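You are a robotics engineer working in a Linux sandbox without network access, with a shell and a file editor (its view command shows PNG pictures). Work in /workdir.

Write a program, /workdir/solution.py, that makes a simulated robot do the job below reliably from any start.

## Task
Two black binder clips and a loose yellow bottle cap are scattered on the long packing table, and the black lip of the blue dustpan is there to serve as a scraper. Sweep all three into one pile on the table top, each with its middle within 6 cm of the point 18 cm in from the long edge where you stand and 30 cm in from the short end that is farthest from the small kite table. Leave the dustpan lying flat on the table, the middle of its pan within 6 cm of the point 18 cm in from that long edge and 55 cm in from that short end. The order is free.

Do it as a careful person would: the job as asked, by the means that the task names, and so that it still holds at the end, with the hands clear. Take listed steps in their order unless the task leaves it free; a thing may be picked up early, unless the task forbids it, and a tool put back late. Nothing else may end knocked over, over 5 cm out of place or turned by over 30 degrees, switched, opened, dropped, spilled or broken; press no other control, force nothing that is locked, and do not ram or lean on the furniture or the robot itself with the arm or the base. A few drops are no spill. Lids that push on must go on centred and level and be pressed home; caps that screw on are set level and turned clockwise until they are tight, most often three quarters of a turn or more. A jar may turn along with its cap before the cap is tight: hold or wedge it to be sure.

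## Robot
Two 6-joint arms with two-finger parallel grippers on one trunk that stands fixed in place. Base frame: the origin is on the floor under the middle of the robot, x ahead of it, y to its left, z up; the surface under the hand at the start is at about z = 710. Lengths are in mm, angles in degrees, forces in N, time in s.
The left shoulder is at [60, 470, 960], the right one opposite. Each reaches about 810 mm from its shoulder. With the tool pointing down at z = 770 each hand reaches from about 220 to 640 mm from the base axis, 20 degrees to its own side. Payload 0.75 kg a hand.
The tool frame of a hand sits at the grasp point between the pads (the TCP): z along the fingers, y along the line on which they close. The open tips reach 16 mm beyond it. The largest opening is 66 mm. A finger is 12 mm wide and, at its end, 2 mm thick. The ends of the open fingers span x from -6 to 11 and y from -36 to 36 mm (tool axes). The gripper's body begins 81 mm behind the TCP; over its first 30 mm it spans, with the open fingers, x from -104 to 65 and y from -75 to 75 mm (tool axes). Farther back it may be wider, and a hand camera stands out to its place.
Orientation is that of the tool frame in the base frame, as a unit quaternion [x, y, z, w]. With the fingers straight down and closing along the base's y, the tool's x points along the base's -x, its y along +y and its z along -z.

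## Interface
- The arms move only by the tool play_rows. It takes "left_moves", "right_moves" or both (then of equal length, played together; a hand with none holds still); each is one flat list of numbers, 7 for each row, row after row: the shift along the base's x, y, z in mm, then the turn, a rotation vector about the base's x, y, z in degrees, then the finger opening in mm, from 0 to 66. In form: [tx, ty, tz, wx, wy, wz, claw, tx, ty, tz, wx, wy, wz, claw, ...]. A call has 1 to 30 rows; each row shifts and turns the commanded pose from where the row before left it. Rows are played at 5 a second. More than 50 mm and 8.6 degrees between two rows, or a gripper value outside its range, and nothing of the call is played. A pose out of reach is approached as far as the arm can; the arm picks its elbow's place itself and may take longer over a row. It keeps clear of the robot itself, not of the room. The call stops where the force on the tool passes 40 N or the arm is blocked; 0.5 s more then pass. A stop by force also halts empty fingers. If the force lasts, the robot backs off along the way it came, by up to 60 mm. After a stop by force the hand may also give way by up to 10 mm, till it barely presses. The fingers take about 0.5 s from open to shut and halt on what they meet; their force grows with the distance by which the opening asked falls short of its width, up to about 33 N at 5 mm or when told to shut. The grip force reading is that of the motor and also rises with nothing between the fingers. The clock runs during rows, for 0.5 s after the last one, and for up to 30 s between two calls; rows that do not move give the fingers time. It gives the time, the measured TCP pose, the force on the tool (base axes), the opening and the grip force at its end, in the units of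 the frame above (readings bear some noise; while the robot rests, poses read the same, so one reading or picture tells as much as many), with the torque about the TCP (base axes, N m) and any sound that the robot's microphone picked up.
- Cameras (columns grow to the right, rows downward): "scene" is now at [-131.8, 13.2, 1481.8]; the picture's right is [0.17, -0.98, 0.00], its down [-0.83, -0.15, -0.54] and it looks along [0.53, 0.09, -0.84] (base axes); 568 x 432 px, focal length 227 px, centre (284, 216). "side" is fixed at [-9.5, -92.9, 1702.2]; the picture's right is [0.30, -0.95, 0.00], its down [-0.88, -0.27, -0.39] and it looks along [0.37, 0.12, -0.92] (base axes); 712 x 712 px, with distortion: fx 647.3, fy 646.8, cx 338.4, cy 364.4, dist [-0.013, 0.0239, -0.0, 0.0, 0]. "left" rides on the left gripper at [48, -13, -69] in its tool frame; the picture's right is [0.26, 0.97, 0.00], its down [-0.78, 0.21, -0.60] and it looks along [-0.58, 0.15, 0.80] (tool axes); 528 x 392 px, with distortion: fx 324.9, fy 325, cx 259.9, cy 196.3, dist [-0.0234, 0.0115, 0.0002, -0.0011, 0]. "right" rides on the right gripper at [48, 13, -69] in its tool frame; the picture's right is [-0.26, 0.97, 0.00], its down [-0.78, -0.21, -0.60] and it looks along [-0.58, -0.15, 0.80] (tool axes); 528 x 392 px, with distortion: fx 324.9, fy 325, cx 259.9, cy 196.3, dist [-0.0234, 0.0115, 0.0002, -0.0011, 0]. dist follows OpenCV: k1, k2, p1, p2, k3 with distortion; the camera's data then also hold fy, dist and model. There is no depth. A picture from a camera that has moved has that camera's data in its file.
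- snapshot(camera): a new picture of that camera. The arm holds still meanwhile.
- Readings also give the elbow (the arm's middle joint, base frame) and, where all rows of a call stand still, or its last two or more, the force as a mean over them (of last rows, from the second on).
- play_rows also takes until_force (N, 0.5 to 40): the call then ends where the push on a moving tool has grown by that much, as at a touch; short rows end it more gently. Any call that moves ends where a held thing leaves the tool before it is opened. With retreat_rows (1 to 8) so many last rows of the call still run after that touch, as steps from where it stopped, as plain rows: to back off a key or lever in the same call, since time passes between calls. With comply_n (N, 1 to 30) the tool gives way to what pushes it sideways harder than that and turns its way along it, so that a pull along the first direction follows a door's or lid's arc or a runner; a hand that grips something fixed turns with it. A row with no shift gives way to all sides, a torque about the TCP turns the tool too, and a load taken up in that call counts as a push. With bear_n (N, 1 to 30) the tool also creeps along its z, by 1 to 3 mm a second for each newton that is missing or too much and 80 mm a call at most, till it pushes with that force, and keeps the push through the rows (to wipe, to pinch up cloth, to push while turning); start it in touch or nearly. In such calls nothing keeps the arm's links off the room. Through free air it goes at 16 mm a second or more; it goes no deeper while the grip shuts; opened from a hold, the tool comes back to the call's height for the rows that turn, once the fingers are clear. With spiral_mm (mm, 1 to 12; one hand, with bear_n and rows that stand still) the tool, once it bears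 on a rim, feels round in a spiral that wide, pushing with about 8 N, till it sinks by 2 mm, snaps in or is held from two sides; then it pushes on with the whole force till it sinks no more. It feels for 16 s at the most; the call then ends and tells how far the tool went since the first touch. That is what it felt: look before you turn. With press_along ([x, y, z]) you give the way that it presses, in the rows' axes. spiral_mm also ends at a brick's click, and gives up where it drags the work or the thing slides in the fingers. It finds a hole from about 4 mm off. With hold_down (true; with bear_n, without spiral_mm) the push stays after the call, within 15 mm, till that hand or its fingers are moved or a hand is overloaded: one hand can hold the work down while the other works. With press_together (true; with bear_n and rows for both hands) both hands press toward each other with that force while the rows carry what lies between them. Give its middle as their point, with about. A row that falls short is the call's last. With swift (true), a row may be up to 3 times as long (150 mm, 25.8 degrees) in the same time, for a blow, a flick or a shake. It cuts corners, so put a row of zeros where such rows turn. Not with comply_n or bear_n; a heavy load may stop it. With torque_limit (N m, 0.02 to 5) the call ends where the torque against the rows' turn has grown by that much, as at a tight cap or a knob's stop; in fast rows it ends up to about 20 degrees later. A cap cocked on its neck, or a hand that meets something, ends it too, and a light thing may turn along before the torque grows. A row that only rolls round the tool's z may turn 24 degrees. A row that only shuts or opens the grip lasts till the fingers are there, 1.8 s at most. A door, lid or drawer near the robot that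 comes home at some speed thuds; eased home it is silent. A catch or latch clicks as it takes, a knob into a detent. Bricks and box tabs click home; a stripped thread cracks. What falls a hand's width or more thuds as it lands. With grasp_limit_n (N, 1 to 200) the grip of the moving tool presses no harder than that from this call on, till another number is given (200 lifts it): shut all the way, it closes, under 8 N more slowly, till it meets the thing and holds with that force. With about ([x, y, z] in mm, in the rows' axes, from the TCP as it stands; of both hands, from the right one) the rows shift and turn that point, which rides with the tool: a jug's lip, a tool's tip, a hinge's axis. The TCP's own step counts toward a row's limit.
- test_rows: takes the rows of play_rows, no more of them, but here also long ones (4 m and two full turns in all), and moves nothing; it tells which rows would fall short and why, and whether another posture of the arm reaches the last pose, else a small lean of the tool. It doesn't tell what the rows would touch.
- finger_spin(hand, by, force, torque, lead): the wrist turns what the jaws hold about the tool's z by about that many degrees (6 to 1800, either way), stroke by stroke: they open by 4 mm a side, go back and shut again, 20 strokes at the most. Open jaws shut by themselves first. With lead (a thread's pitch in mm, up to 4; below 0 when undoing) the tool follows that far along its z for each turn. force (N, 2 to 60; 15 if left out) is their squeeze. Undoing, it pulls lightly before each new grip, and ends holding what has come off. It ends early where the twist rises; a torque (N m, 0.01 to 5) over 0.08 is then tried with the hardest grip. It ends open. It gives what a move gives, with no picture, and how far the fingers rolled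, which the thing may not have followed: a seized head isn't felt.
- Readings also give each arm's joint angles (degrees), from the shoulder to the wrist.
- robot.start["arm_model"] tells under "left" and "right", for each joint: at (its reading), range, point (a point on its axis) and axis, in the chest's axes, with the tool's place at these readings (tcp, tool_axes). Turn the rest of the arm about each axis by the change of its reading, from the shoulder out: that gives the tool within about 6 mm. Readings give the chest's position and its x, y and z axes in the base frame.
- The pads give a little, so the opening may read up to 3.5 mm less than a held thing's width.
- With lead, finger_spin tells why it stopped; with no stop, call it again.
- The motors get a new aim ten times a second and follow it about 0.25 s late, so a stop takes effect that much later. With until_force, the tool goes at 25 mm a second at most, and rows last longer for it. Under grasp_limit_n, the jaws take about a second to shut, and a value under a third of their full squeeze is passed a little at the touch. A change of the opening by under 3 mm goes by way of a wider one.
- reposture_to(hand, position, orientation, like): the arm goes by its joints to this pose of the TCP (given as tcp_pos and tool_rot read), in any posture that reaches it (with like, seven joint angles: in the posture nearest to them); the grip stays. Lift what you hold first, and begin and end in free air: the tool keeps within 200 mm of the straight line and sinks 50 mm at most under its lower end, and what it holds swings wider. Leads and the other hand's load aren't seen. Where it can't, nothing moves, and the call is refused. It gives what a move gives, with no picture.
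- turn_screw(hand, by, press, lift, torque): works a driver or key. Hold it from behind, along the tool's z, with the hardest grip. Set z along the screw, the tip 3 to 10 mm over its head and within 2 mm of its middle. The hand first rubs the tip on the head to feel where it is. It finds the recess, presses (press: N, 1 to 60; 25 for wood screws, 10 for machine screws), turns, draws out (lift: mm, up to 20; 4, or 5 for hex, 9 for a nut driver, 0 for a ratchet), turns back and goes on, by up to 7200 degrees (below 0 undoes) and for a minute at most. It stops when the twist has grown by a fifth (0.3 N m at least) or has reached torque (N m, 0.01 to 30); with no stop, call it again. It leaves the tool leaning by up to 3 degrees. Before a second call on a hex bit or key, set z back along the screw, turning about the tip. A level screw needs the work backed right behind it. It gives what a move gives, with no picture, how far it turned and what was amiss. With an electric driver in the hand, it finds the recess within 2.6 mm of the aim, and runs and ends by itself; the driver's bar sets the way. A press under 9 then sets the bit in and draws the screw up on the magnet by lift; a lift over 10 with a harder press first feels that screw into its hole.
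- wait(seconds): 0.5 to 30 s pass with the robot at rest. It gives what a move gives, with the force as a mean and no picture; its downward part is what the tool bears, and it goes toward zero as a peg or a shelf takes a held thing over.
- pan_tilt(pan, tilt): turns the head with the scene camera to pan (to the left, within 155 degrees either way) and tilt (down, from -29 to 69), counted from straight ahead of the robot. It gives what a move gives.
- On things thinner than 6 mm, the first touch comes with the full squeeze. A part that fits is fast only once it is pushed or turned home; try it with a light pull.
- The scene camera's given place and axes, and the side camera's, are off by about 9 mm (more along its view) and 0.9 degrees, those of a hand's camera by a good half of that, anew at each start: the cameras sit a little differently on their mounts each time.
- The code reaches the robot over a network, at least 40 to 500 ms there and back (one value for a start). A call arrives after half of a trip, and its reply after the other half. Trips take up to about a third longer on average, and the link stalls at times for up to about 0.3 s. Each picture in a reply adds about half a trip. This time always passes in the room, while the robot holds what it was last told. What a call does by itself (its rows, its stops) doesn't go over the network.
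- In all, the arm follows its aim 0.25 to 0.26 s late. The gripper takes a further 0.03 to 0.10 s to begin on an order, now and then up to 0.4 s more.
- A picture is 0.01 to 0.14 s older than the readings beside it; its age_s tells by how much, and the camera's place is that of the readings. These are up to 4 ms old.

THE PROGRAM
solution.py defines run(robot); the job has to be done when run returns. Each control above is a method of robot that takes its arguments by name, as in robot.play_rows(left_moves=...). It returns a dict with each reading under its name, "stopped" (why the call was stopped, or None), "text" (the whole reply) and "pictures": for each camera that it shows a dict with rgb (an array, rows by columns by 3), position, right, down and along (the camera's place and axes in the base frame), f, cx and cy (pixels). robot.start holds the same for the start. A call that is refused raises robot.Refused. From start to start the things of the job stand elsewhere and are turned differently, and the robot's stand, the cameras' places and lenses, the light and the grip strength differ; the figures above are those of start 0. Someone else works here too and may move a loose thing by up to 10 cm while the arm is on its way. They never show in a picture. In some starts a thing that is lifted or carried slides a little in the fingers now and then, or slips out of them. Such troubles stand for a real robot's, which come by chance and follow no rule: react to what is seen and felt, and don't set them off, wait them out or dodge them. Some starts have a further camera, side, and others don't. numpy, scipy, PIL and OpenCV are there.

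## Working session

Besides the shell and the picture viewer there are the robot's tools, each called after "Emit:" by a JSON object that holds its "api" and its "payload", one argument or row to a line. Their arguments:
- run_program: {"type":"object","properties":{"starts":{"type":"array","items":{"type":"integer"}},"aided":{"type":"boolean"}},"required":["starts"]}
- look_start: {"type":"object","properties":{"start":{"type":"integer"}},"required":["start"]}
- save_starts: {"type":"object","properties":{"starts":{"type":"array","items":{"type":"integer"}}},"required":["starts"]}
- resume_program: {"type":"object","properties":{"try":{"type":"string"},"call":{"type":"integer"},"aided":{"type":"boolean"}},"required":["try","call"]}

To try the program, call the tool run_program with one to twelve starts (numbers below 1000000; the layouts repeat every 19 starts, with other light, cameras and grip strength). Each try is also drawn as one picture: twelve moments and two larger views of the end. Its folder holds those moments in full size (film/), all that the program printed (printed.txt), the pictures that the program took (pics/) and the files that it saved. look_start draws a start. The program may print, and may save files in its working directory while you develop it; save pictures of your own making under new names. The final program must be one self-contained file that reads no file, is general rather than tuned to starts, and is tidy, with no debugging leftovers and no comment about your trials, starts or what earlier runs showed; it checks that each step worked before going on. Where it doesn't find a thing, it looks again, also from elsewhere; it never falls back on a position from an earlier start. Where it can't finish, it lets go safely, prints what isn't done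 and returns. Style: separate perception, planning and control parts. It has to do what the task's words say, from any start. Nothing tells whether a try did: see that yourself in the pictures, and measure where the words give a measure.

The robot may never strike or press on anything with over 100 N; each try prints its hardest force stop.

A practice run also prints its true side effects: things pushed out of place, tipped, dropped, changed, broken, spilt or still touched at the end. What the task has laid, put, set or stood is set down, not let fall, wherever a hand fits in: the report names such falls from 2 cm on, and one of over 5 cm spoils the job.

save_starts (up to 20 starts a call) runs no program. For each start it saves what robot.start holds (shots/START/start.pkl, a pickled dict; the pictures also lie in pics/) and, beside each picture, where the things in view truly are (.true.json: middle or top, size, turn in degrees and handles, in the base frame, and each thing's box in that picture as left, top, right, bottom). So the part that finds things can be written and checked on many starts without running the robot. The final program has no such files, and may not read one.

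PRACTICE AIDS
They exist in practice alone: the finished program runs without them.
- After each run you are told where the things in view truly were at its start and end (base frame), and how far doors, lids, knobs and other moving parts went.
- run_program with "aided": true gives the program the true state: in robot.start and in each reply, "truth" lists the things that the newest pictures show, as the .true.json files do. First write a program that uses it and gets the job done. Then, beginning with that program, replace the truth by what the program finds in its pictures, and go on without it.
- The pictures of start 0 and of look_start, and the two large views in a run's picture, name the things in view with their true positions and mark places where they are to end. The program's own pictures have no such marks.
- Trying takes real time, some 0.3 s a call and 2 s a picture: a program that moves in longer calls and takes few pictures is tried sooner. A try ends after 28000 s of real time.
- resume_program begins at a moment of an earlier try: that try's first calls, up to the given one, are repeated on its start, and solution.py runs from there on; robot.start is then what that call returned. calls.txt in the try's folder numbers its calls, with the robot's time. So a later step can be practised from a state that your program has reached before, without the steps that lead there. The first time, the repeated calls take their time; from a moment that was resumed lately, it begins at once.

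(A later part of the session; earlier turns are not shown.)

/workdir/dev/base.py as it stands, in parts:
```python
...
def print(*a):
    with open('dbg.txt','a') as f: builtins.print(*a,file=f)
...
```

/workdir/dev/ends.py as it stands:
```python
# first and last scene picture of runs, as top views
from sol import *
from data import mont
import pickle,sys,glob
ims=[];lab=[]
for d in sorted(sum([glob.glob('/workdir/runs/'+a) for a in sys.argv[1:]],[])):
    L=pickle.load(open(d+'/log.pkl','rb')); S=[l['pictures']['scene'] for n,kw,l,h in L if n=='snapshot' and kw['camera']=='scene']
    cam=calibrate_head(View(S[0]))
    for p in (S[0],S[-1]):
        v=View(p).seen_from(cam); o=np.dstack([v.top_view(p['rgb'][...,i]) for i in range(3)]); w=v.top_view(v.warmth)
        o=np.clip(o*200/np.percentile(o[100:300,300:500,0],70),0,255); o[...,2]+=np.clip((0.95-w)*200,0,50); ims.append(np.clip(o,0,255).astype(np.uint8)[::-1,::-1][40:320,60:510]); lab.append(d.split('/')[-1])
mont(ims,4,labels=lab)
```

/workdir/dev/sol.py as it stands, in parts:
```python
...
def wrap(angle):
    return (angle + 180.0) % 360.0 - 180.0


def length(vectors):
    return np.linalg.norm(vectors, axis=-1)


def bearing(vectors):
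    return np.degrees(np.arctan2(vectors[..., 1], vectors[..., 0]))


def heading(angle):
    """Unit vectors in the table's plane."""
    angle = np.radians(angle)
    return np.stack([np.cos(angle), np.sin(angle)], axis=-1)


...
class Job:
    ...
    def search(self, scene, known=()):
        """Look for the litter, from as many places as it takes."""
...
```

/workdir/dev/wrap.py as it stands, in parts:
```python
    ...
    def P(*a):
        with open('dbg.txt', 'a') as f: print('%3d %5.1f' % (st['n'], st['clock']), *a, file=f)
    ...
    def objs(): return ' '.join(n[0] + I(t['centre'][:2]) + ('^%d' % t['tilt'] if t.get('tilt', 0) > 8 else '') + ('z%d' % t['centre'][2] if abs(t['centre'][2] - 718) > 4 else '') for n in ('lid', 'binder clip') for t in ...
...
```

View /workdir/pics/a.png

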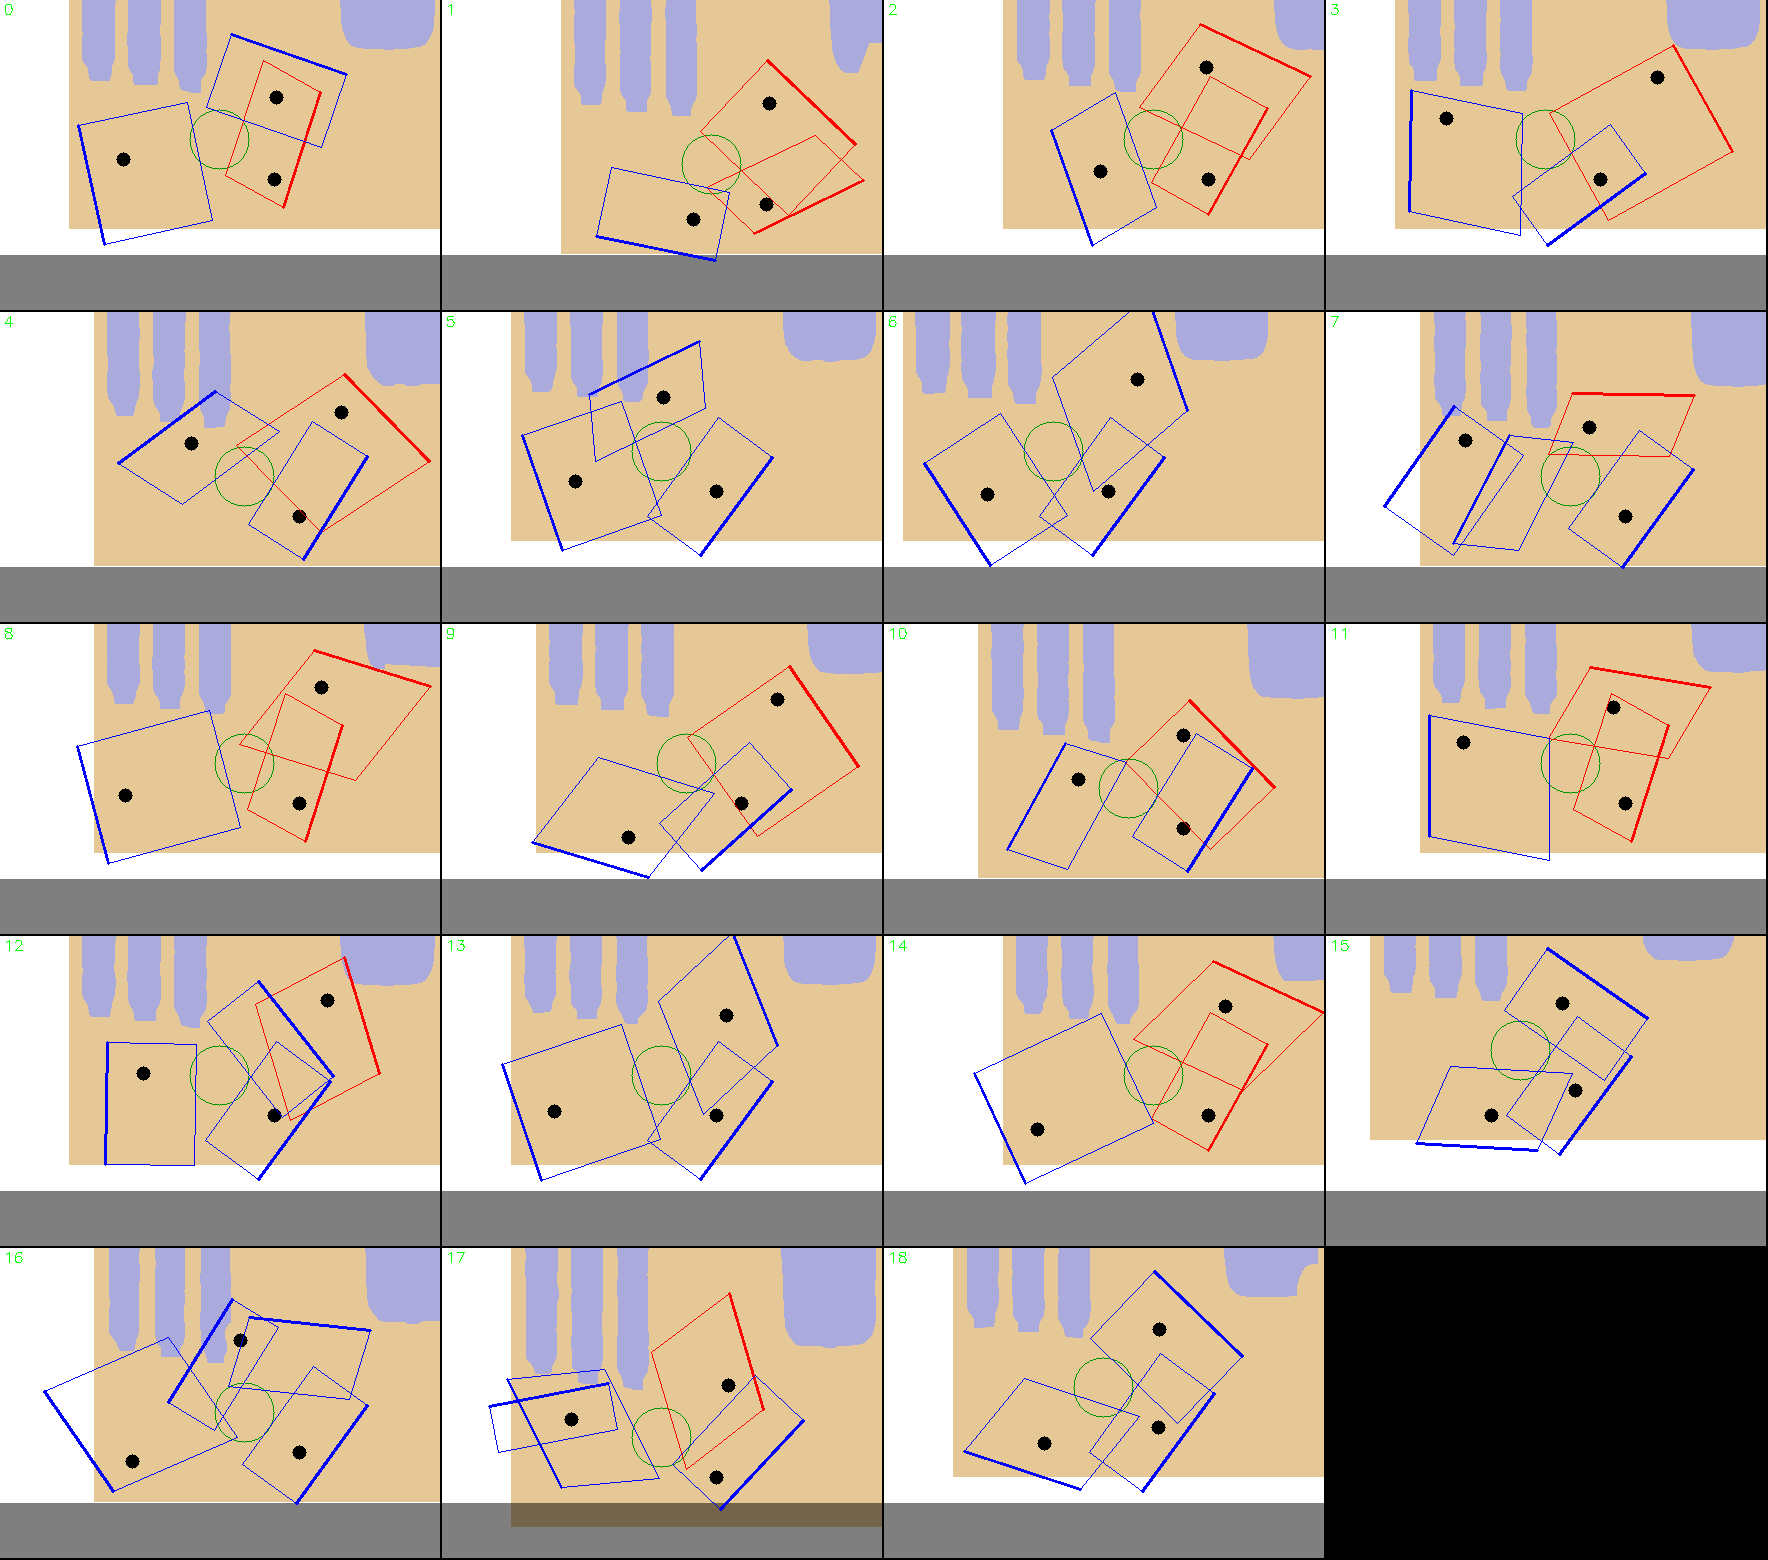

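Emit:
{"api": "run_program", "payload": {
  "starts": [1,3,5,7,10,11,13,14,15,16,17,18],
  "aided": true
}}

```text
start 1: the program ran to its end; ended at 102 s after 57 calls; force stops 0; side effects: none; picture: runs/014_start1/film.png
truly, at the start (base frame, mm): binder clip middle [241.0, 77.0, 718.0], turned -7.0 degrees; packing table front top [300.0, -410.0, 710.0], turned -90.0 degrees; binder clip middle [473.0, -76.0, 718.0], turned -43.0 degrees; lid middle [270.0, -70.0, 717.0], turned -90.0 degrees; dustpan middle [405.0, -322.0, 742.0], turned -88.0 degrees
truly, at the end (base frame, mm): binder clip middle [339.0, 73.0, 718.0], turned 24.0 degrees; packing table front top [300.0, -410.0, 710.0], turned -90.0 degrees; binder clip middle [392.0, 36.0, 718.0], turned -57.0 degrees; lid middle [331.0, 27.0, 717.0], turned -67.0 degrees; dustpan middle [416.0, -212.0, 742.0], turned -180.0 degrees
The clips and the cap are in the pile, and the dustpan lies at its place.

start 3: the program ran to its end; ended at 176 s after 88 calls; force stops 0; side effects: none; picture: runs/014_start3/film.png
truly, at the start (base frame, mm): binder clip middle [442.0, 338.0, 718.0], turned 169.0 degrees; packing table front top [350.0, -310.0, 710.0], turned -90.0 degrees; binder clip middle [524.0, -85.0, 718.0], turned 110.0 degrees; lid middle [320.0, 30.0, 717.0], turned -90.0 degrees; dustpan middle [333.0, -236.0, 742.0], turned -86.0 degrees
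truly, at the end (base frame, mm): binder clip middle [420.0, 154.0, 718.0], turned -161.0 degrees; packing table front top [350.0, -310.0, 710.0], turned -90.0 degrees; binder clip middle [397.0, 116.0, 718.0], turned 107.0 degrees; lid middle [381.0, 135.0, 717.0], turned -97.0 degrees; dustpan middle [388.0, -70.0, 742.0], turned -61.0 degrees
The clips and the cap are in the pile, and the dustpan lies at its place.

start 5: the program ran to its end; ended at 216 s after 125 calls; force stops 0; side effects: none; picture: runs/014_start5/film.png
truly, at the start (base frame, mm): binder clip middle [340.0, 313.0, 718.0], turned -51.0 degrees; packing table front top [350.0, -310.0, 710.0], turned -90.0 degrees; binder clip middle [509.0, 136.0, 718.0], turned 68.0 degrees; lid middle [320.0, 30.0, 717.0], turned -90.0 degrees; dustpan middle [393.0, -301.0, 742.0], turned 88.0 degrees
truly, at the end (base frame, mm): binder clip middle [395.0, 175.0, 718.0], turned -45.0 degrees; packing table front top [350.0, -310.0, 710.0], turned -90.0 degrees; binder clip middle [420.0, 135.0, 718.0], turned 60.0 degrees; lid middle [389.0, 127.0, 717.0], turned -95.0 degrees; dustpan middle [390.0, -72.0, 742.0], turned -61.0 degrees
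The clips and the cap are in the pile, and the dustpan lies at its place.

start 7: the program ran to its end; ended at 182 s after 101 calls; force stops 0; side effects: sleeve was pushed out of place; picture: runs/014_start7/film.png
truly, at the start (base frame, mm): binder clip middle [422.0, 299.0, 718.0], turned 134.0 degrees; packing table front top [300.0, -360.0, 710.0], turned -90.0 degrees; binder clip middle [447.0, 51.0, 718.0], turned -39.0 degrees; lid middle [270.0, -20.0, 717.0], turned -90.0 degrees; dustpan middle [313.0, -286.0, 742.0], turned -93.0 degrees
truly, at the end (base frame, mm): binder clip middle [335.0, 105.0, 718.0], turned 130.0 degrees; packing table front top [300.0, -360.0, 710.0], turned -90.0 degrees; binder clip middle [377.0, 78.0, 718.0], turned -58.0 degrees; lid middle [331.0, 72.0, 717.0], turned -90.0 degrees; dustpan middle [332.0, -101.0, 742.0], turned -61.0 degrees
The clips and the cap are in the pile, and the dustpan lies at its place.

start 10: the program ran to its end; ended at 150 s after 75 calls; force stops 0; side effects: none; picture: runs/014_start10/film.png
truly, at the start (base frame, mm): binder clip middle [369.0, 190.0, 718.0], turned 43.0 degrees; packing table front top [300.0, -360.0, 710.0], turned -90.0 degrees; binder clip middle [456.0, -19.0, 718.0], turned 33.0 degrees; lid middle [270.0, -20.0, 717.0], turned -90.0 degrees; dustpan middle [332.0, -244.0, 742.0], turned -93.0 degrees
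truly, at the end (base frame, mm): binder clip middle [338.0, 120.0, 718.0], turned 51.0 degrees; packing table front top [300.0, -360.0, 710.0], turned -90.0 degrees; binder clip middle [360.0, 77.0, 718.0], turned 63.0 degrees; lid middle [335.0, 65.0, 717.0], turned -89.0 degrees; dustpan middle [347.0, -113.0, 742.0], turned -76.0 degrees
The clips and the cap are in the pile, and the dustpan lies at its place.

start 11: the program ran to its end; ended at 123 s after 78 calls; force stops 0; side effects: none; picture: runs/014_start11/film.png
truly, at the start (base frame, mm): binder clip middle [442.0, 304.0, 718.0], turned -114.0 degrees; packing table front top [350.0, -360.0, 710.0], turned -90.0 degrees; binder clip middle [511.0, 4.0, 718.0], turned -143.0 degrees; lid middle [320.0, -20.0, 717.0], turned -90.0 degrees; dustpan middle [410.0, -368.0, 742.0], turned 90.0 degrees
truly, at the end (base frame, mm): binder clip middle [436.0, 131.0, 718.0], turned -59.0 degrees; packing table front top [350.0, -360.0, 710.0], turned -90.0 degrees; binder clip middle [434.0, 62.0, 718.0], turned -149.0 degrees; lid middle [379.0, 88.0, 717.0], turned -80.0 degrees; dustpan middle [388.0, -121.0, 742.0], turned -61.0 degrees
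The clips and the cap are in the pile, and the dustpan lies at its place.

start 13: the program ran to its end; ended at 141 s after 80 calls; force stops 0; side effects: none; picture: runs/014_start13/film.png
truly, at the start (base frame, mm): binder clip middle [328.0, 354.0, 718.0], turned -65.0 degrees; packing table front top [350.0, -310.0, 710.0], turned -90.0 degrees; binder clip middle [520.0, 10.0, 718.0], turned 152.0 degrees; lid middle [320.0, 30.0, 717.0], turned -90.0 degrees; dustpan middle [328.0, -326.0, 742.0], turned 89.0 degrees
truly, at the end (base frame, mm): binder clip middle [405.0, 184.0, 718.0], turned -42.0 degrees; packing table front top [350.0, -310.0, 710.0], turned -90.0 degrees; binder clip middle [423.0, 107.0, 718.0], turned 160.0 degrees; lid middle [389.0, 122.0, 717.0], turned -98.0 degrees; dustpan middle [386.0, -70.0, 742.0], turned -60.0 degrees
The clips and the cap are in the pile, and the dustpan lies at its place.

start 14: the program ran to its end; ended at 260 s after 154 calls; force stops 0; side effects: none; picture: runs/014_start14/film.png
truly, at the start (base frame, mm): binder clip middle [291.0, 272.0, 718.0], turned -4.0 degrees; packing table front top [350.0, -410.0, 710.0], turned -90.0 degrees; binder clip middle [538.0, -103.0, 718.0], turned 72.0 degrees; lid middle [320.0, -70.0, 717.0], turned -90.0 degrees; dustpan middle [402.0, -348.0, 742.0], turned 2.0 degrees
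truly, at the end (base frame, mm): binder clip middle [389.0, 67.0, 718.0], turned -16.0 degrees; packing table front top [350.0, -410.0, 710.0], turned -90.0 degrees; binder clip middle [427.0, 35.0, 718.0], turned 20.0 degrees; lid middle [415.0, 76.0, 717.0], turned -42.0 degrees; dustpan middle [464.0, -212.0, 742.0], turned -179.0 degrees
The clips and the cap are in the pile, and the dustpan lies at its place.

start 15: the program ran to its end; ended at 180 s after 103 calls; force stops 0; side effects: none; picture: runs/014_start15/film.png
truly, at the start (base frame, mm): binder clip middle [320.0, 249.0, 718.0], turned -121.0 degrees; packing table front top [400.0, -260.0, 710.0], turned -90.0 degrees; binder clip middle [544.0, 106.0, 718.0], turned 41.0 degrees; lid middle [370.0, 80.0, 717.0], turned -90.0 degrees; dustpan middle [439.0, -210.0, 742.0], turned 1.0 degrees
truly, at the end (base frame, mm): binder clip middle [444.0, 212.0, 718.0], turned -26.0 degrees; packing table front top [400.0, -260.0, 710.0], turned -90.0 degrees; binder clip middle [469.0, 191.0, 718.0], turned 20.0 degrees; lid middle [434.0, 169.0, 717.0], turned -100.0 degrees; dustpan middle [433.0, -16.0, 742.0], turned -61.0 degrees
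The clips and the cap are in the pile, and the dustpan lies at its place.

start 16: the program ran to its end; ended at 254 s after 154 calls; force stops 0; side effects: none; picture: runs/014_start16/film.png
truly, at the start (base frame, mm): binder clip middle [252.0, 314.0, 718.0], turned 153.0 degrees; packing table front top [300.0, -360.0, 710.0], turned -90.0 degrees; binder clip middle [494.0, 98.0, 718.0], turned 104.0 degrees; lid middle [270.0, -20.0, 717.0], turned -90.0 degrees; dustpan middle [309.0, -394.0, 742.0], turned 90.0 degrees
truly, at the end (base frame, mm): binder clip middle [339.0, 71.0, 718.0], turned 165.0 degrees; packing table front top [300.0, -360.0, 710.0], turned -90.0 degrees; binder clip middle [383.0, 59.0, 718.0], turned -156.0 degrees; lid middle [315.0, 67.0, 717.0], turned -98.0 degrees; dustpan middle [417.0, -161.0, 742.0], turned 180.0 degrees
Trying again: the dustpan is not where it was seen
Trying again: the right arm stopped: stopped in row 13 (right hand): the held thing left the tool; the commanded pose is now the measured one
The clips and the cap are in the pile, and the dustpan lies at its place.

start 17: the program ran to its end; ended at 229 s after 134 calls; force stops 0; side effects: sleeve was pushed out of place; picture: runs/014_start17/film.png
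truly, at the start (base frame, mm): binder clip middle [335.0, 320.0, 718.0], turned 134.0 degrees; packing table front top [250.0, -310.0, 710.0], turned -90.0 degrees; binder clip middle [403.0, 6.0, 718.0], turned -74.0 degrees; lid middle [220.0, 30.0, 717.0], turned -90.0 degrees; dustpan middle [310.0, -318.0, 742.0], turned 90.0 degrees; kite sleeve middle [770.0, 200.0, 712.0], its own corners [[390.0, 226.0, 710.0], [390.0, 174.0, 710.0], [1130.0, 174.0, 713.0], [1130.0, 226.0, 713.0]], 100% lying open; kite sleeve middle [782.0, 292.0, 712.0], its own corners [[402.0, 318.0, 710.0], [402.0, 266.0, 710.0], [1142.0, 266.0, 713.0], [1142.0, 318.0, 713.0]], 100% lying open; kite sleeve middle [794.0, 384.0, 712.0], its own corners [[414.0, 410.0, 710.0], [414.0, 358.0, 710.0], [1154.0, 358.0, 713.0], [1154.0, 410.0, 713.0]], 100% lying open
truly, at the end (base frame, mm): binder clip middle [275.0, 166.0, 718.0], turned 48.0 degrees; packing table front top [250.0, -310.0, 710.0], turned -90.0 degrees; binder clip middle [346.0, 119.0, 718.0], turned -104.0 degrees; lid middle [288.0, 121.0, 717.0], turned -101.0 degrees; dustpan middle [333.0, -61.0, 742.0], turned -103.0 degrees
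Trying again: the dustpan left the fingers
The clips and the cap are in the pile, and the dustpan lies at its place.

start 18: the program ran to its end; ended at 156 s after 82 calls; force stops 0; side effects: none; picture: runs/014_start18/film.png
truly, at the start (base frame, mm): binder clip middle [287.0, 258.0, 718.0], turned 78.0 degrees; packing table front top [350.0, -310.0, 710.0], turned -90.0 degrees; binder clip middle [515.0, 29.0, 718.0], turned -5.0 degrees; lid middle [320.0, 30.0, 717.0], turned -90.0 degrees; dustpan middle [403.0, -266.0, 742.0], turned -177.0 degrees
truly, at the end (base frame, mm): binder clip middle [370.0, 156.0, 718.0], turned 96.0 degrees; packing table front top [350.0, -310.0, 710.0], turned -90.0 degrees; binder clip middle [413.0, 151.0, 718.0], turned 21.0 degrees; lid middle [389.0, 127.0, 717.0], turned -91.0 degrees; dustpan middle [388.0, -67.0, 742.0], turned -61.0 degrees
The clips and the cap are in the pile, and the dustpan lies at its place.
```

```bash
cd /workdir/dev && python ends.py '014*'; cd ..; grep -v hold runs/014_start7/dbg.txt | sed -n '/SWEEP left/,$p' | cut -c1-170 | sed -n 12,60p;  grep -v '^ *[0-9]* *[0-9.]*     [lr] ' runs/014_start17/dbg.txt | cut -c1-170
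```

```text
 60 117.2     l 30 tcp(482,228,968) op21 F30 lip(569,316) z(50,28) y37 p50 rel(1,-46,1) g(-248,1,45)
 61 121.2     l 17 tcp(471,266,969) op21 F22 lip(401,353) z(38,30) y125 p53 rel(-1,-45,-1) g(-247,1,46)
 63 122.5     l 2 tcp(481,263,945) op21 F21 lip(403,369) z(22,20) y125 p47 rel(0,-45,0) g(-247,0,46)
 64 124.0     l 4 tcp(478,259,914) op21 F22 lip(396,378) z(-1,0) y125 p44 rel(0,-39,0) g(-246,1,46)
 65 125.4     l 4 tcp(506,232,913) op22 F21 lip(423,351) z(0,0) y124 p43 rel(-1,-35,0) g(-245,0,48)
 66 126.8     l 4 tcp(528,194,914) op22 F25 lip(444,311) z(0,0) y125 p43 rel(0,-34,0) g(-245,-1,48) l(344,79) b(432,270) b(397,96)
 67 127.8     l 2 tcp(514,208,912) op22 F25 lip(427,331) z(3,3) y125 p42 rel(0,-33,0) g(-245,-1,48) l(344,79) b(432,269) b(397,96)
 68 129.8     l 7 tcp(518,214,967) op22 F11 lip(423,351) z(74,72) y124 p36 rel(-1,-33,1) g(-244,1,48)
 70 131.9     l 6 tcp(526,238,960) op22 F30 lip(507,408) z(66,70) y97 p36 rel(2,-40,-1) g(-245,1,46)
 71 131.9 SEEN cap(347,77):15 clip(447,272):203 clip(384,83):28
 71 131.9 SWEEP left drag (445,345)->(448,246) yaw 91 pitch 39 skew 0 score -26 exp (347,77) (449,215) (384,83)
 72 133.8     l 3 tcp(460,192,959) op22 F26 lip(457,353) z(60,56) y90 p39 rel(-1,-41,1) g(-246,1,47)
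 74 135.3     l 3 tcp(455,192,924) op22 F6 lip(444,357) z(32,21) y91 p38 rel(-2,-41,-1) g(-246,2,46)
 75 136.9     l 5 tcp(456,188,894) op22 F23 lip(447,359) z(3,0) y92 p35 rel(-1,-36,-1) g(-246,1,47)
 76 138.3     l 4 tcp(462,143,890) op22 F23 lip(455,317) z(2,0) y92 p34 rel(-1,-33,-1) g(-246,1,48)
 77 139.9     l 5 tcp(460,90,892) op22 F28 lip(451,263) z(4,1) y92 p35 rel(-1,-31,-1) g(-245,1,48) l(344,79) b(424,224) b(397,96)
 78 140.9     l 2 tcp(455,108,891) op22 F29 lip(446,282) z(6,0) y91 p34 rel(-1,-30,-1) g(-245,1,49)
 79 143.2     l 8 tcp(462,113,955) op22 F16 lip(446,278) z(61,52) y93 p37 rel(-2,-40,-2) g(-246,1,47)
 81 144.8     l 4 tcp(488,201,965) op22 F29 lip(471,342) z(54,41) y93 p44 rel(-2,-42,-2) g(-247,1,47)
 82 144.8 SEEN cap(347,77):15 clip(440,222):156 clip(385,83):28
 82 144.8 SWEEP left push (470,271)->(374,117) yaw -143 pitch 47 skew -21 score 6 exp (347,77) (364,102) (382,79)
 83 151.9     l 30 tcp(557,315,967) op22 F8 lip(582,172) z(57,51) y-82 p43 rel(5,-37,0) g(-245,-1,45)
 84 154.5     l 10 tcp(582,353,970) op22 F33 lip(458,254) z(65,67) y-141 p40 rel(0,-35,-2) g(-246,-1,46)
 86 155.9     l 2 tcp(583,362,946) op22 F32 lip(472,279) z(23,35) y-139 p45 rel(4,-35,-2) g(-245,0,46)
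 87 157.5     l 5 tcp(582,360,918) op22 F28 lip(472,273) z(-1,7) y-139 p44 rel(4,-31,-2) g(-244,0,46)
 88 159.7     l 8 tcp(539,281,917) op22 F23 lip(430,193) z(0,7) y-139 p44 rel(4,-29,-2) g(-243,-1,46) l(344,79) b(401,185) b(397,96)
 89 161.9     l 8 tcp(489,200,910) op22 F23 lip(366,110) z(0,15) y-139 p40 rel(4,-23,-2) g(-241,-1,47) l(332,73) b(336,105) b(378,78)
 90 162.9     l 2 tcp(497,218,911) op22 F27 lip(371,130) z(1,19) y-140 p40 rel(4,-22,-1) g(-241,-1,47) l(331,72) b(335,105) b(377,78)
 91 165.0     l 7 tcp(503,220,983) op22 F12 lip(383,128) z(71,86) y-138 p41 rel(5,-23,-2) g(-242,-2,47)
 92 165.0 SEEN cap(336,71):27 clip(365,67):24 clip(348,114):25
 92 165.0 LAY left lip (417,-251) yaw -60 lean 16 slide (0)
 93 169.2     l 15 tcp(315,-59,942) op22 F35 lip(407,-205) z(46,49) y-57 p35 rel(2,-45,-2) g(-248,-2,48)
 95 172.1     l 10 tcp(313,-63,837) op22 F31 lip(422,-249) z(0,0) y-60 p19 rel(0,-36,1) g(-245,-1,50)
 96 173.9     l 6 tcp(300,-44,777) op22 F8 lip(416,-252) z(-1,-1) y-61 p3 rel(0,-20,1) g(-242,-1,51)
 97 174.9     l 2 tcp(298,-42,761) op22 F11 lip(415,-251) z(0,0) y-61 p0 rel(0,-16,1) g(-240,-1,51)
 98 176.7     l 3 tcp(295,-41,756) op66 F4 lip(415,-251) z(0,0) y-61 p0 rel(0,-16,1) g(-242,-3,46)
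101 181.4 SEEN cap(336,71):27 clip(364,67):23 clip(347,113):25
101 181.4 PRINT The clips and the cap are in the pile, and the dustpan lies at its place.
101 181.4 END l(331,72) b(335,105) b(377,78) pan middle (-2,15)
  5   9.2 TABLE pile (307.0,138.6) yaw 0.17
  7   9.2 SEEN clip(386,1):158 clip(345,327):192 cap(214,20):150
  7   9.2 PICK right lean 8 slide 35 pan lip (312,-146) yaw 89.8 true (310,-146) 90.0
 10  15.5   over (-0.1,1.9,-0.6) (1.2,0.2,0.2)
 17  27.4   hold (-1.8,5.7,0.9) (-0.0,-1.0,1.6) hinge 39.0
 18  27.4 SEEN clip(386,1):158 clip(345,327):192 cap(213,19):151
 18  27.4 SWEEP right push (415,-49)->(323,111) yaw 98 pitch 39 skew -21 score 153 exp (314,126) (345,327) (213,19)
 20  31.2   hold (-2.2,1.1,1.4) (0.1,-0.4,0.3) hinge 40.4
 27  43.1   hold (-0.0,-4.3,2.5) (0.1,-0.4,0.3) hinge 39.9
 29  44.7   hold (0.1,-0.5,-2.2) (0.0,-0.1,0.0) hinge 39.6
 30  44.7 SEEN clip(332,125):27 clip(346,327):192 cap(212,16):155
 30  44.7 LAY right lip (340,-261) yaw -90 lean 8 slide (0)
 33  55.3   hold (-0.6,-7.9,5.9) (-0.0,3.3,-0.1) hinge 39.0
 41  71.6 SEEN clip(331,125):27 clip(346,327):192 cap(211,16):155
 41  71.6 PICK left lean 24 slide 0 pan lip (346,-253) yaw -91.2 true (344,-256) -91.3
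 44  77.3   over (-0.3,0.4,-0.1) (-1.9,-0.3,2.0)
 51  87.4   hold (-8.9,-4.1,3.1) (-0.0,-1.4,-0.8) hinge 46.6
 55  92.5 SEEN clip(331,125):27 clip(345,327):192
 56  94.3 PRINT Trying again: the dustpan left the fingers
 65 107.3 SEEN clip(332,125):28 clip(346,327):192 cap(203,13):162
 65 107.3 PICK left lean 8 slide 0 pan lip (349,-147) yaw -93.4 true (347,-149) -93.6
 68 111.0   over (-0.2,0.0,0.5) (-1.7,0.3,1.0)
 76 123.0   hold (-7.4,-6.6,6.2) (-0.1,-0.9,0.1) hinge 40.1
 80 128.4 SEEN clip(332,125):28 clip(346,327):192
 82 130.0   hold (-3.5,0.8,-4.7) (-0.0,-0.3,-0.3) hinge 41.8
 83 130.0 SEEN clip(346,327):192 clip(331,125):27 cap(209,14):158
 83 130.0 SWEEP left drag (240,-87)->(320,45) yaw -132 pitch 31 skew -11 score 244 exp (346,327) (331,125) (279,130)
 85 133.7   hold (0.5,1.5,1.1) (-0.1,-0.1,-0.6) hinge 41.4
 92 146.2   hold (0.8,-0.2,-0.9) (0.4,0.5,0.5) hinge 40.9
 94 148.2   hold (-4.2,1.2,0.1) (-0.0,-0.0,-0.4) hinge 40.6
 94 148.2 SEEN cap(290,125):22 clip(332,125):27 clip(345,327):192
 94 148.2 SWEEP left push (402,337)->(325,323) yaw -169 pitch 47 skew 0 score -11 exp (290,125) (332,125) (310,320)
 96 151.2   hold (-4.8,2.1,-0.0) (-1.1,-0.2,-0.1) hinge 39.8
103 161.1   hold (-1.2,-2.5,-0.3) (0.8,0.2,0.3) hinge 31.7
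103 161.1 SEEN cap(290,125):21 clip(332,125):27 clip(309,326):187
103 161.1 SWEEP left drag (289,401)->(346,337) yaw 131 pitch 47 skew 0 score -3 exp (290,125) (332,125) (337,294)
106 173.6   hold (-0.2,-1.0,-0.4) (0.5,-0.5,1.3) hinge 40.5
113 184.2   hold (1.2,2.0,-1.8) (0.1,-0.1,0.4) hinge 40.2
115 186.3   hold (-0.6,1.7,-1.1) (-0.5,0.6,-0.9) hinge 40.1
115 186.3 SEEN cap(290,125):22 clip(334,296):159 clip(332,125):27
115 186.3 SWEEP left push (314,371)->(282,188) yaw -120 pitch 47 skew -21 score 90 exp (290,125) (310,153) (332,125)
118 197.3   hold (-1.4,-2.1,-2.9) (0.6,1.0,0.7) hinge 43.7
125 208.6   hold (2.3,-5.7,-2.0) (0.1,0.2,-0.2) hinge 39.7
125 208.6 SEEN cap(290,121):24 clip(329,121):28 clip(285,153):26
125 208.6 LAY left lip (277,-225) yaw -105 lean 24 slide (70)
127 212.7   hold (7.5,-6.8,-1.7) (-0.3,-1.2,-1.6) hinge 63.4
134 228.2 SEEN cap(290,120):25 clip(329,122):27 clip(286,153):25
134 228.2 PRINT The clips and the cap are in the pile, and the dustpan lies at its place.
134 228.2 END l(288,121) b(275,166) b(346,119) pan middle (15,1)
```

View /workdir/pics/a.png

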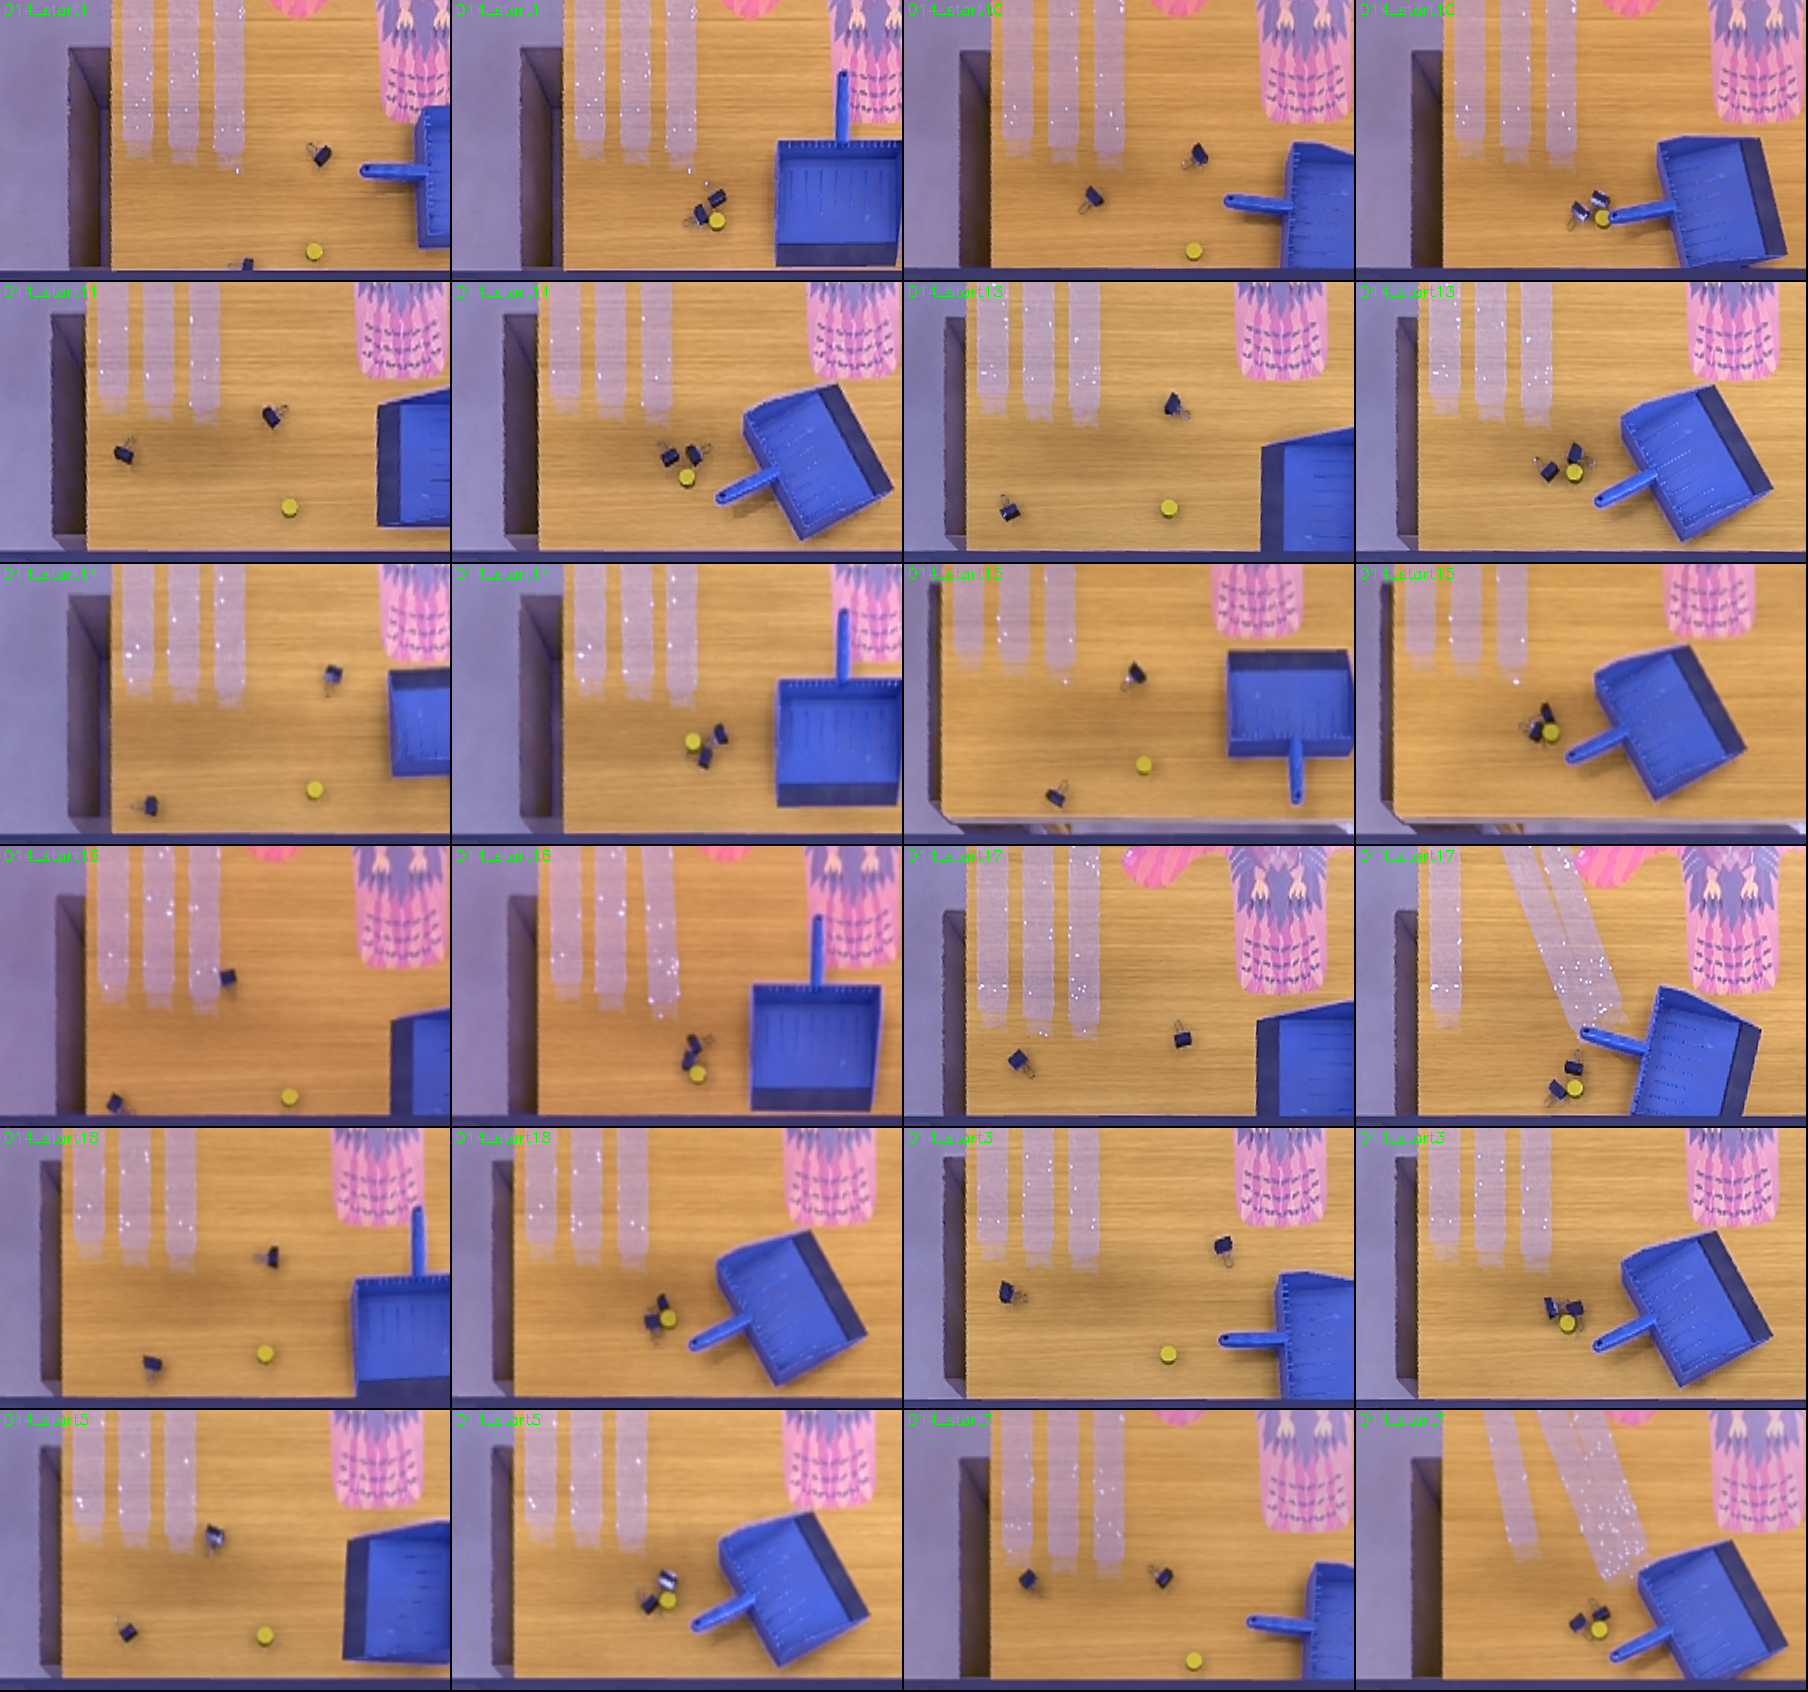

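```bash
cd /workdir/dev && cat > strokes.py <<'E'
# per stroke: plan against truth
import re,glob,sys,numpy as np
from sol import heading,bearing,wrap,length
N=lambda s:[int(x) for x in re.findall(r'-?\d+',s)]
rows=[]
for d in sorted(sum([glob.glob('/workdir/runs/'+a) for a in sys.argv[1:]],[])):
    L=open(d+'/dbg.txt').read().split('\n'); objs=None; cur=None
    for l in L:
        if ' SWEEP ' in l: m=re.search(r'SWEEP (\w+) (\w+) (\S+) yaw (\S+) pitch (\S+) skew (\S+)(.*?)score',l); cur=dict(m=m,M=[],o=objs)
        if ' tcp(' in l:
            o=re.findall(r' [lb]\((-?\d+),(-?\d+)\)',l)
            if len(o)==3: objs=np.array(o,float)
            if cur and 'lip(' in l:
                cur['M'].append(N(l[l.index('lip('):l.index(' rel')]))
                if len(cur['M'])==1: cur['o']=objs
        if cur and (' SEEN' in l or 'PRINT' in l):
            M=np.array([m for m in cur['M'] if min(m[2:4])<12]); m=cur['m']
            if len(M)>=3:
                k=length(objs-cur['o']).argmax(); dv=objs[k]-cur['o'][k]; P=np.reshape(N(m[3]),(2,2)); front=M[1,4]+180*(m[2]=='drag'); c=bearing(P[1]-P[0])
                rows.append((int(m[6]),'cap' if k==0 else 'clip',m[2],d.split('/')[-1],'p'+m[5],m[7],'moved %d'%length(dv),'lipdir %d thingdir %d'%(wrap(bearing(M[2,:2]-M[0,:2])-front),wrap(bearing(dv)-front)),'yawerr %d'%wrap(M[1,4]-int(m[4])),'enderr %d %d'%((M[2,:2]-P[1])@heading(c),(M[2,:2]-P[1])@heading(c+90)),'z',*[tuple(x.tolist()) for x in M[:3,2:4]]))
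            cur=None
for r in sorted(rows): print(*r)
E
python strokes.py '014*' '013*' | awk '$1!=0 || NR%3==0'
```

```text
-21 cap drag 013_start16 p47   moved 114 lipdir 19 thingdir 4 yawerr 1 enderr 0 -2 z (-1, -1) (0, 0) (0, 0)
-21 cap drag 013_start17 p39   moved 112 lipdir 22 thingdir 12 yawerr 0 enderr 0 3 z (0, 0) (0, 0) (0, 0)
-21 cap drag 014_start14 p39   moved 11 lipdir 31 thingdir -9 yawerr -4 enderr -67 3 z (7, 24) (4, 0) (1, 8)
-21 clip drag 014_start13 p31   moved 137 lipdir 22 thingdir 20 yawerr -1 enderr -15 -5 z (1, 3) (0, 5) (5, 0)
-21 clip drag 014_start18 p31   moved 159 lipdir 21 thingdir 22 yawerr -1 enderr 0 0 z (-1, 4) (-1, 3) (1, 0)
-21 clip push 013_start10 p39   moved 134 lipdir 22 thingdir 12 yawerr -1 enderr -1 -2 z (1, 1) (-1, -1) (0, 0)
-21 clip push 013_start17 p39   moved 131 lipdir 20 thingdir 17 yawerr -1 enderr -4 -8 z (2, -1) (0, 0) (0, 0)
-21 clip push 014_start17 p39   moved 131 lipdir 20 thingdir 17 yawerr -1 enderr -3 -8 z (0, 4) (-1, -1) (0, 0)
-21 clip push 014_start17 p47   moved 135 lipdir 16 thingdir 12 yawerr -2 enderr -89 2 z (0, 0) (0, 0) (-1, -1)
-21 clip push 014_start7 p47   moved 148 lipdir 15 thingdir 12 yawerr 4 enderr 10 -3 z (-1, 7) (0, 7) (0, 15)
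-11 cap drag 013_start16 p47   moved 26 lipdir 15 thingdir 2 yawerr 0 enderr -8 -2 z (-1, 2) (0, 5) (0, 4)
-11 cap drag 014_start17 p31   moved 123 lipdir 10 thingdir 6 yawerr 1 enderr -1 -4 z (0, 0) (0, 0) (0, 0)
-11 clip drag 014_start15 p31   moved 123 lipdir 12 thingdir 10 yawerr -3 enderr 0 -1 z (0, 7) (3, 0) (0, 3)
-11 clip drag 014_start18 p47   moved 131 lipdir 9 thingdir 8 yawerr 1 enderr -8 4 z (0, -1) (0, 0) (1, 0)
-11 clip drag 014_start5 p39   moved 39 lipdir 11 thingdir -4 yawerr -1 enderr -8 -6 z (4, -1) (0, 4) (1, 0)
-11 clip push 013_start10 p47   moved 70 lipdir 14 thingdir 1 yawerr 0 enderr -1 11 z (0, 0) (0, 0) (-1, -1)
-11 clip push 013_start17 p47   moved 102 lipdir 9 thingdir 6 yawerr 3 enderr 1 11 z (0, 2) (-1, -1) (0, 0)
-11 clip push 013_start17 p47   moved 32 lipdir 12 thingdir 7 yawerr 0 enderr 3 3 z (0, 0) (0, 0) (-1, 0)
-11 clip push 014_start10 p47   moved 76 lipdir 10 thingdir 8 yawerr 0 enderr 0 5 z (-1, -1) (0, 0) (0, 0)
-11 clip push 014_start3 p39   moved 223 lipdir 9 thingdir 8 yawerr 1 enderr -12 -9 z (5, 0) (-1, 1) (0, 0)
0 cap drag 013_start10 p39   moved 122 lipdir 2 thingdir 0 yawerr -1 enderr 5 1 z (0, 0) (-1, 0) (1, 0)
0 cap drag 013_start3 p39   moved 99 lipdir -2 thingdir -1 yawerr 0 enderr -4 -1 z (0, 2) (0, 3) (-1, -1)
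0 cap drag 013_start9 p39   moved 110 lipdir -3 thingdir -2 yawerr 2 enderr 0 -2 z (0, 0) (0, 1) (-1, -1)
0 cap drag 014_start14 p39   moved 22 lipdir 2 thingdir -2 yawerr -1 enderr -19 0 z (-1, -1) (-1, -1) (0, 0)
0 cap drag 014_start18 p39   moved 119 lipdir 1 thingdir 0 yawerr 0 enderr 3 2 z (-1, -1) (0, 0) (0, 0)
0 cap drag 014_start7 p31   moved 123 lipdir 1 thingdir 1 yawerr -1 enderr 3 3 z (0, 0) (0, 0) (-1, -1)
0 cap push 014_start11 p47   moved 123 lipdir 0 thingdir 2 yawerr -1 enderr 4 -7 z (5, 0) (1, 0) (0, 0)
0 clip drag 013_start16 p39   moved 127 lipdir -2 thingdir 0 yawerr -2 enderr -15 -1 z (1, 10) (-1, -1) (0, 0)
0 clip drag 013_start6 p39   moved 151 lipdir 0 thingdir 0 yawerr 1 enderr -8 4 z (4, 0) (3, 0) (3, 0)
0 clip drag 014_start14 p55   moved 217 lipdir 1 thingdir -2 yawerr 0 enderr -18 17 z (1, -3) (0, 0) (-1, -1)
0 clip drag 014_start16 p31   moved 25 lipdir 0 thingdir 2 yawerr -2 enderr -4 -2 z (0, 8) (0, 7) (0, 5)
0 clip drag 014_start5 p47   moved 18 lipdir 3 thingdir -7 yawerr 0 enderr -15 14 z (1, -1) (0, 0) (1, 1)
0 clip push 013_start12 p39   moved 240 lipdir 0 thingdir 1 yawerr -2 enderr 1 -11 z (9, 2) (0, 0) (1, 0)
0 clip push 013_start4 p47   moved 109 lipdir 0 thingdir -6 yawerr 0 enderr -2 3 z (-1, -1) (0, 0) (0, 0)
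0 clip push 013_start9 p47   moved 209 lipdir 0 thingdir -1 yawerr 0 enderr 6 -11 z (2, -1) (0, 0) (0, 0)
0 clip push 014_start15 p47   moved 29 lipdir 2 thingdir 7 yawerr -1 enderr 9 11 z (-1, 3) (0, 1) (1, 0)
0 clip push 014_start7 p47   moved 67 lipdir -2 thingdir -1 yawerr 1 enderr -7 -3 z (4, 0) (0, 0) (0, 0)
11 cap push 014_start3 p39   moved 50 lipdir -11 thingdir 0 yawerr 0 enderr -1 -6 z (0, -1) (0, 0) (-1, -1)
11 clip drag 013_start3 p39   moved 191 lipdir -8 thingdir -8 yawerr 0 enderr -15 10 z (-1, 0) (-1, -1) (-1, 0)
11 clip drag 013_start8 p55   moved 219 lipdir -11 thingdir -9 yawerr 1 enderr -179 11 z (13, 11) (1, -4) (0, 0)
11 clip drag 014_start1 p55   moved 98 lipdir -10 thingdir -9 yawerr 1 enderr 1 0 z (0, 0) (-1, -1) (0, 1)
11 clip drag 014_start11 p47   moved 173 lipdir -10 thingdir -7 yawerr 2 enderr -17 0 z (4, -5) (3, -1) (1, 4)
11 clip drag 014_start16 p31   moved 100 lipdir -9 thingdir -7 yawerr 0 enderr -12 -1 z (0, 0) (1, 0) (0, 0)
11 clip drag 014_start16 p55   moved 221 lipdir -9 thingdir -3 yawerr 1 enderr -23 10 z (1, -8) (0, -1) (1, 3)
11 clip drag 014_start3 p39   moved 187 lipdir -8 thingdir -6 yawerr -1 enderr -20 10 z (-1, -1) (1, -1) (1, 0)
11 clip push 013_start4 p47   moved 207 lipdir -13 thingdir -10 yawerr 1 enderr 0 -9 z (4, 0) (0, 0) (0, 0)
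11 clip push 013_start9 p47   moved 11 lipdir -14 thingdir 21 yawerr 0 enderr -4 1 z (-1, 0) (0, 0) (0, 0)
21 cap push 014_start14 p47   moved 110 lipdir -19 thingdir -4 yawerr -1 enderr 2 -5 z (-1, -1) (0, 0) (-1, -1)
21 clip drag 013_start17 p39   moved 80 lipdir -21 thingdir -18 yawerr 0 enderr -6 8 z (0, 0) (0, 0) (0, 0)
21 clip drag 013_start8 p47   moved 193 lipdir -22 thingdir -11 yawerr 0 enderr -12 -8 z (0, 0) (-1, 0) (1, 0)
21 clip drag 013_start9 p47   moved 165 lipdir -19 thingdir -14 yawerr 0 enderr -5 9 z (1, -1) (2, 1) (0, 0)
21 clip drag 014_start11 p31   moved 95 lipdir -30 thingdir -24 yawerr -2 enderr -100 -2 z (10, 13) (0, 0) (0, 1)
21 clip drag 014_start14 p39   moved 13 lipdir -22 thingdir 2 yawerr -1 enderr -25 -2 z (1, 0) (0, 1) (0, 0)
21 clip drag 014_start14 p39   moved 178 lipdir -28 thingdir -22 yawerr 2 enderr -138 -10 z (15, 8) (0, 0) (0, 0)
21 clip drag 014_start15 p47   moved 137 lipdir -24 thingdir -12 yawerr 1 enderr -3 5 z (-13, -11) (-1, -1) (-1, -1)
21 clip drag 014_start5 p47   moved 88 lipdir -20 thingdir -13 yawerr 0 enderr -17 -2 z (0, 0) (1, 0) (0, 0)
21 clip push 014_start16 p47   moved 49 lipdir -22 thingdir 2 yawerr 1 enderr -3 12 z (1, 1) (-1, 0) (0, 0)
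```

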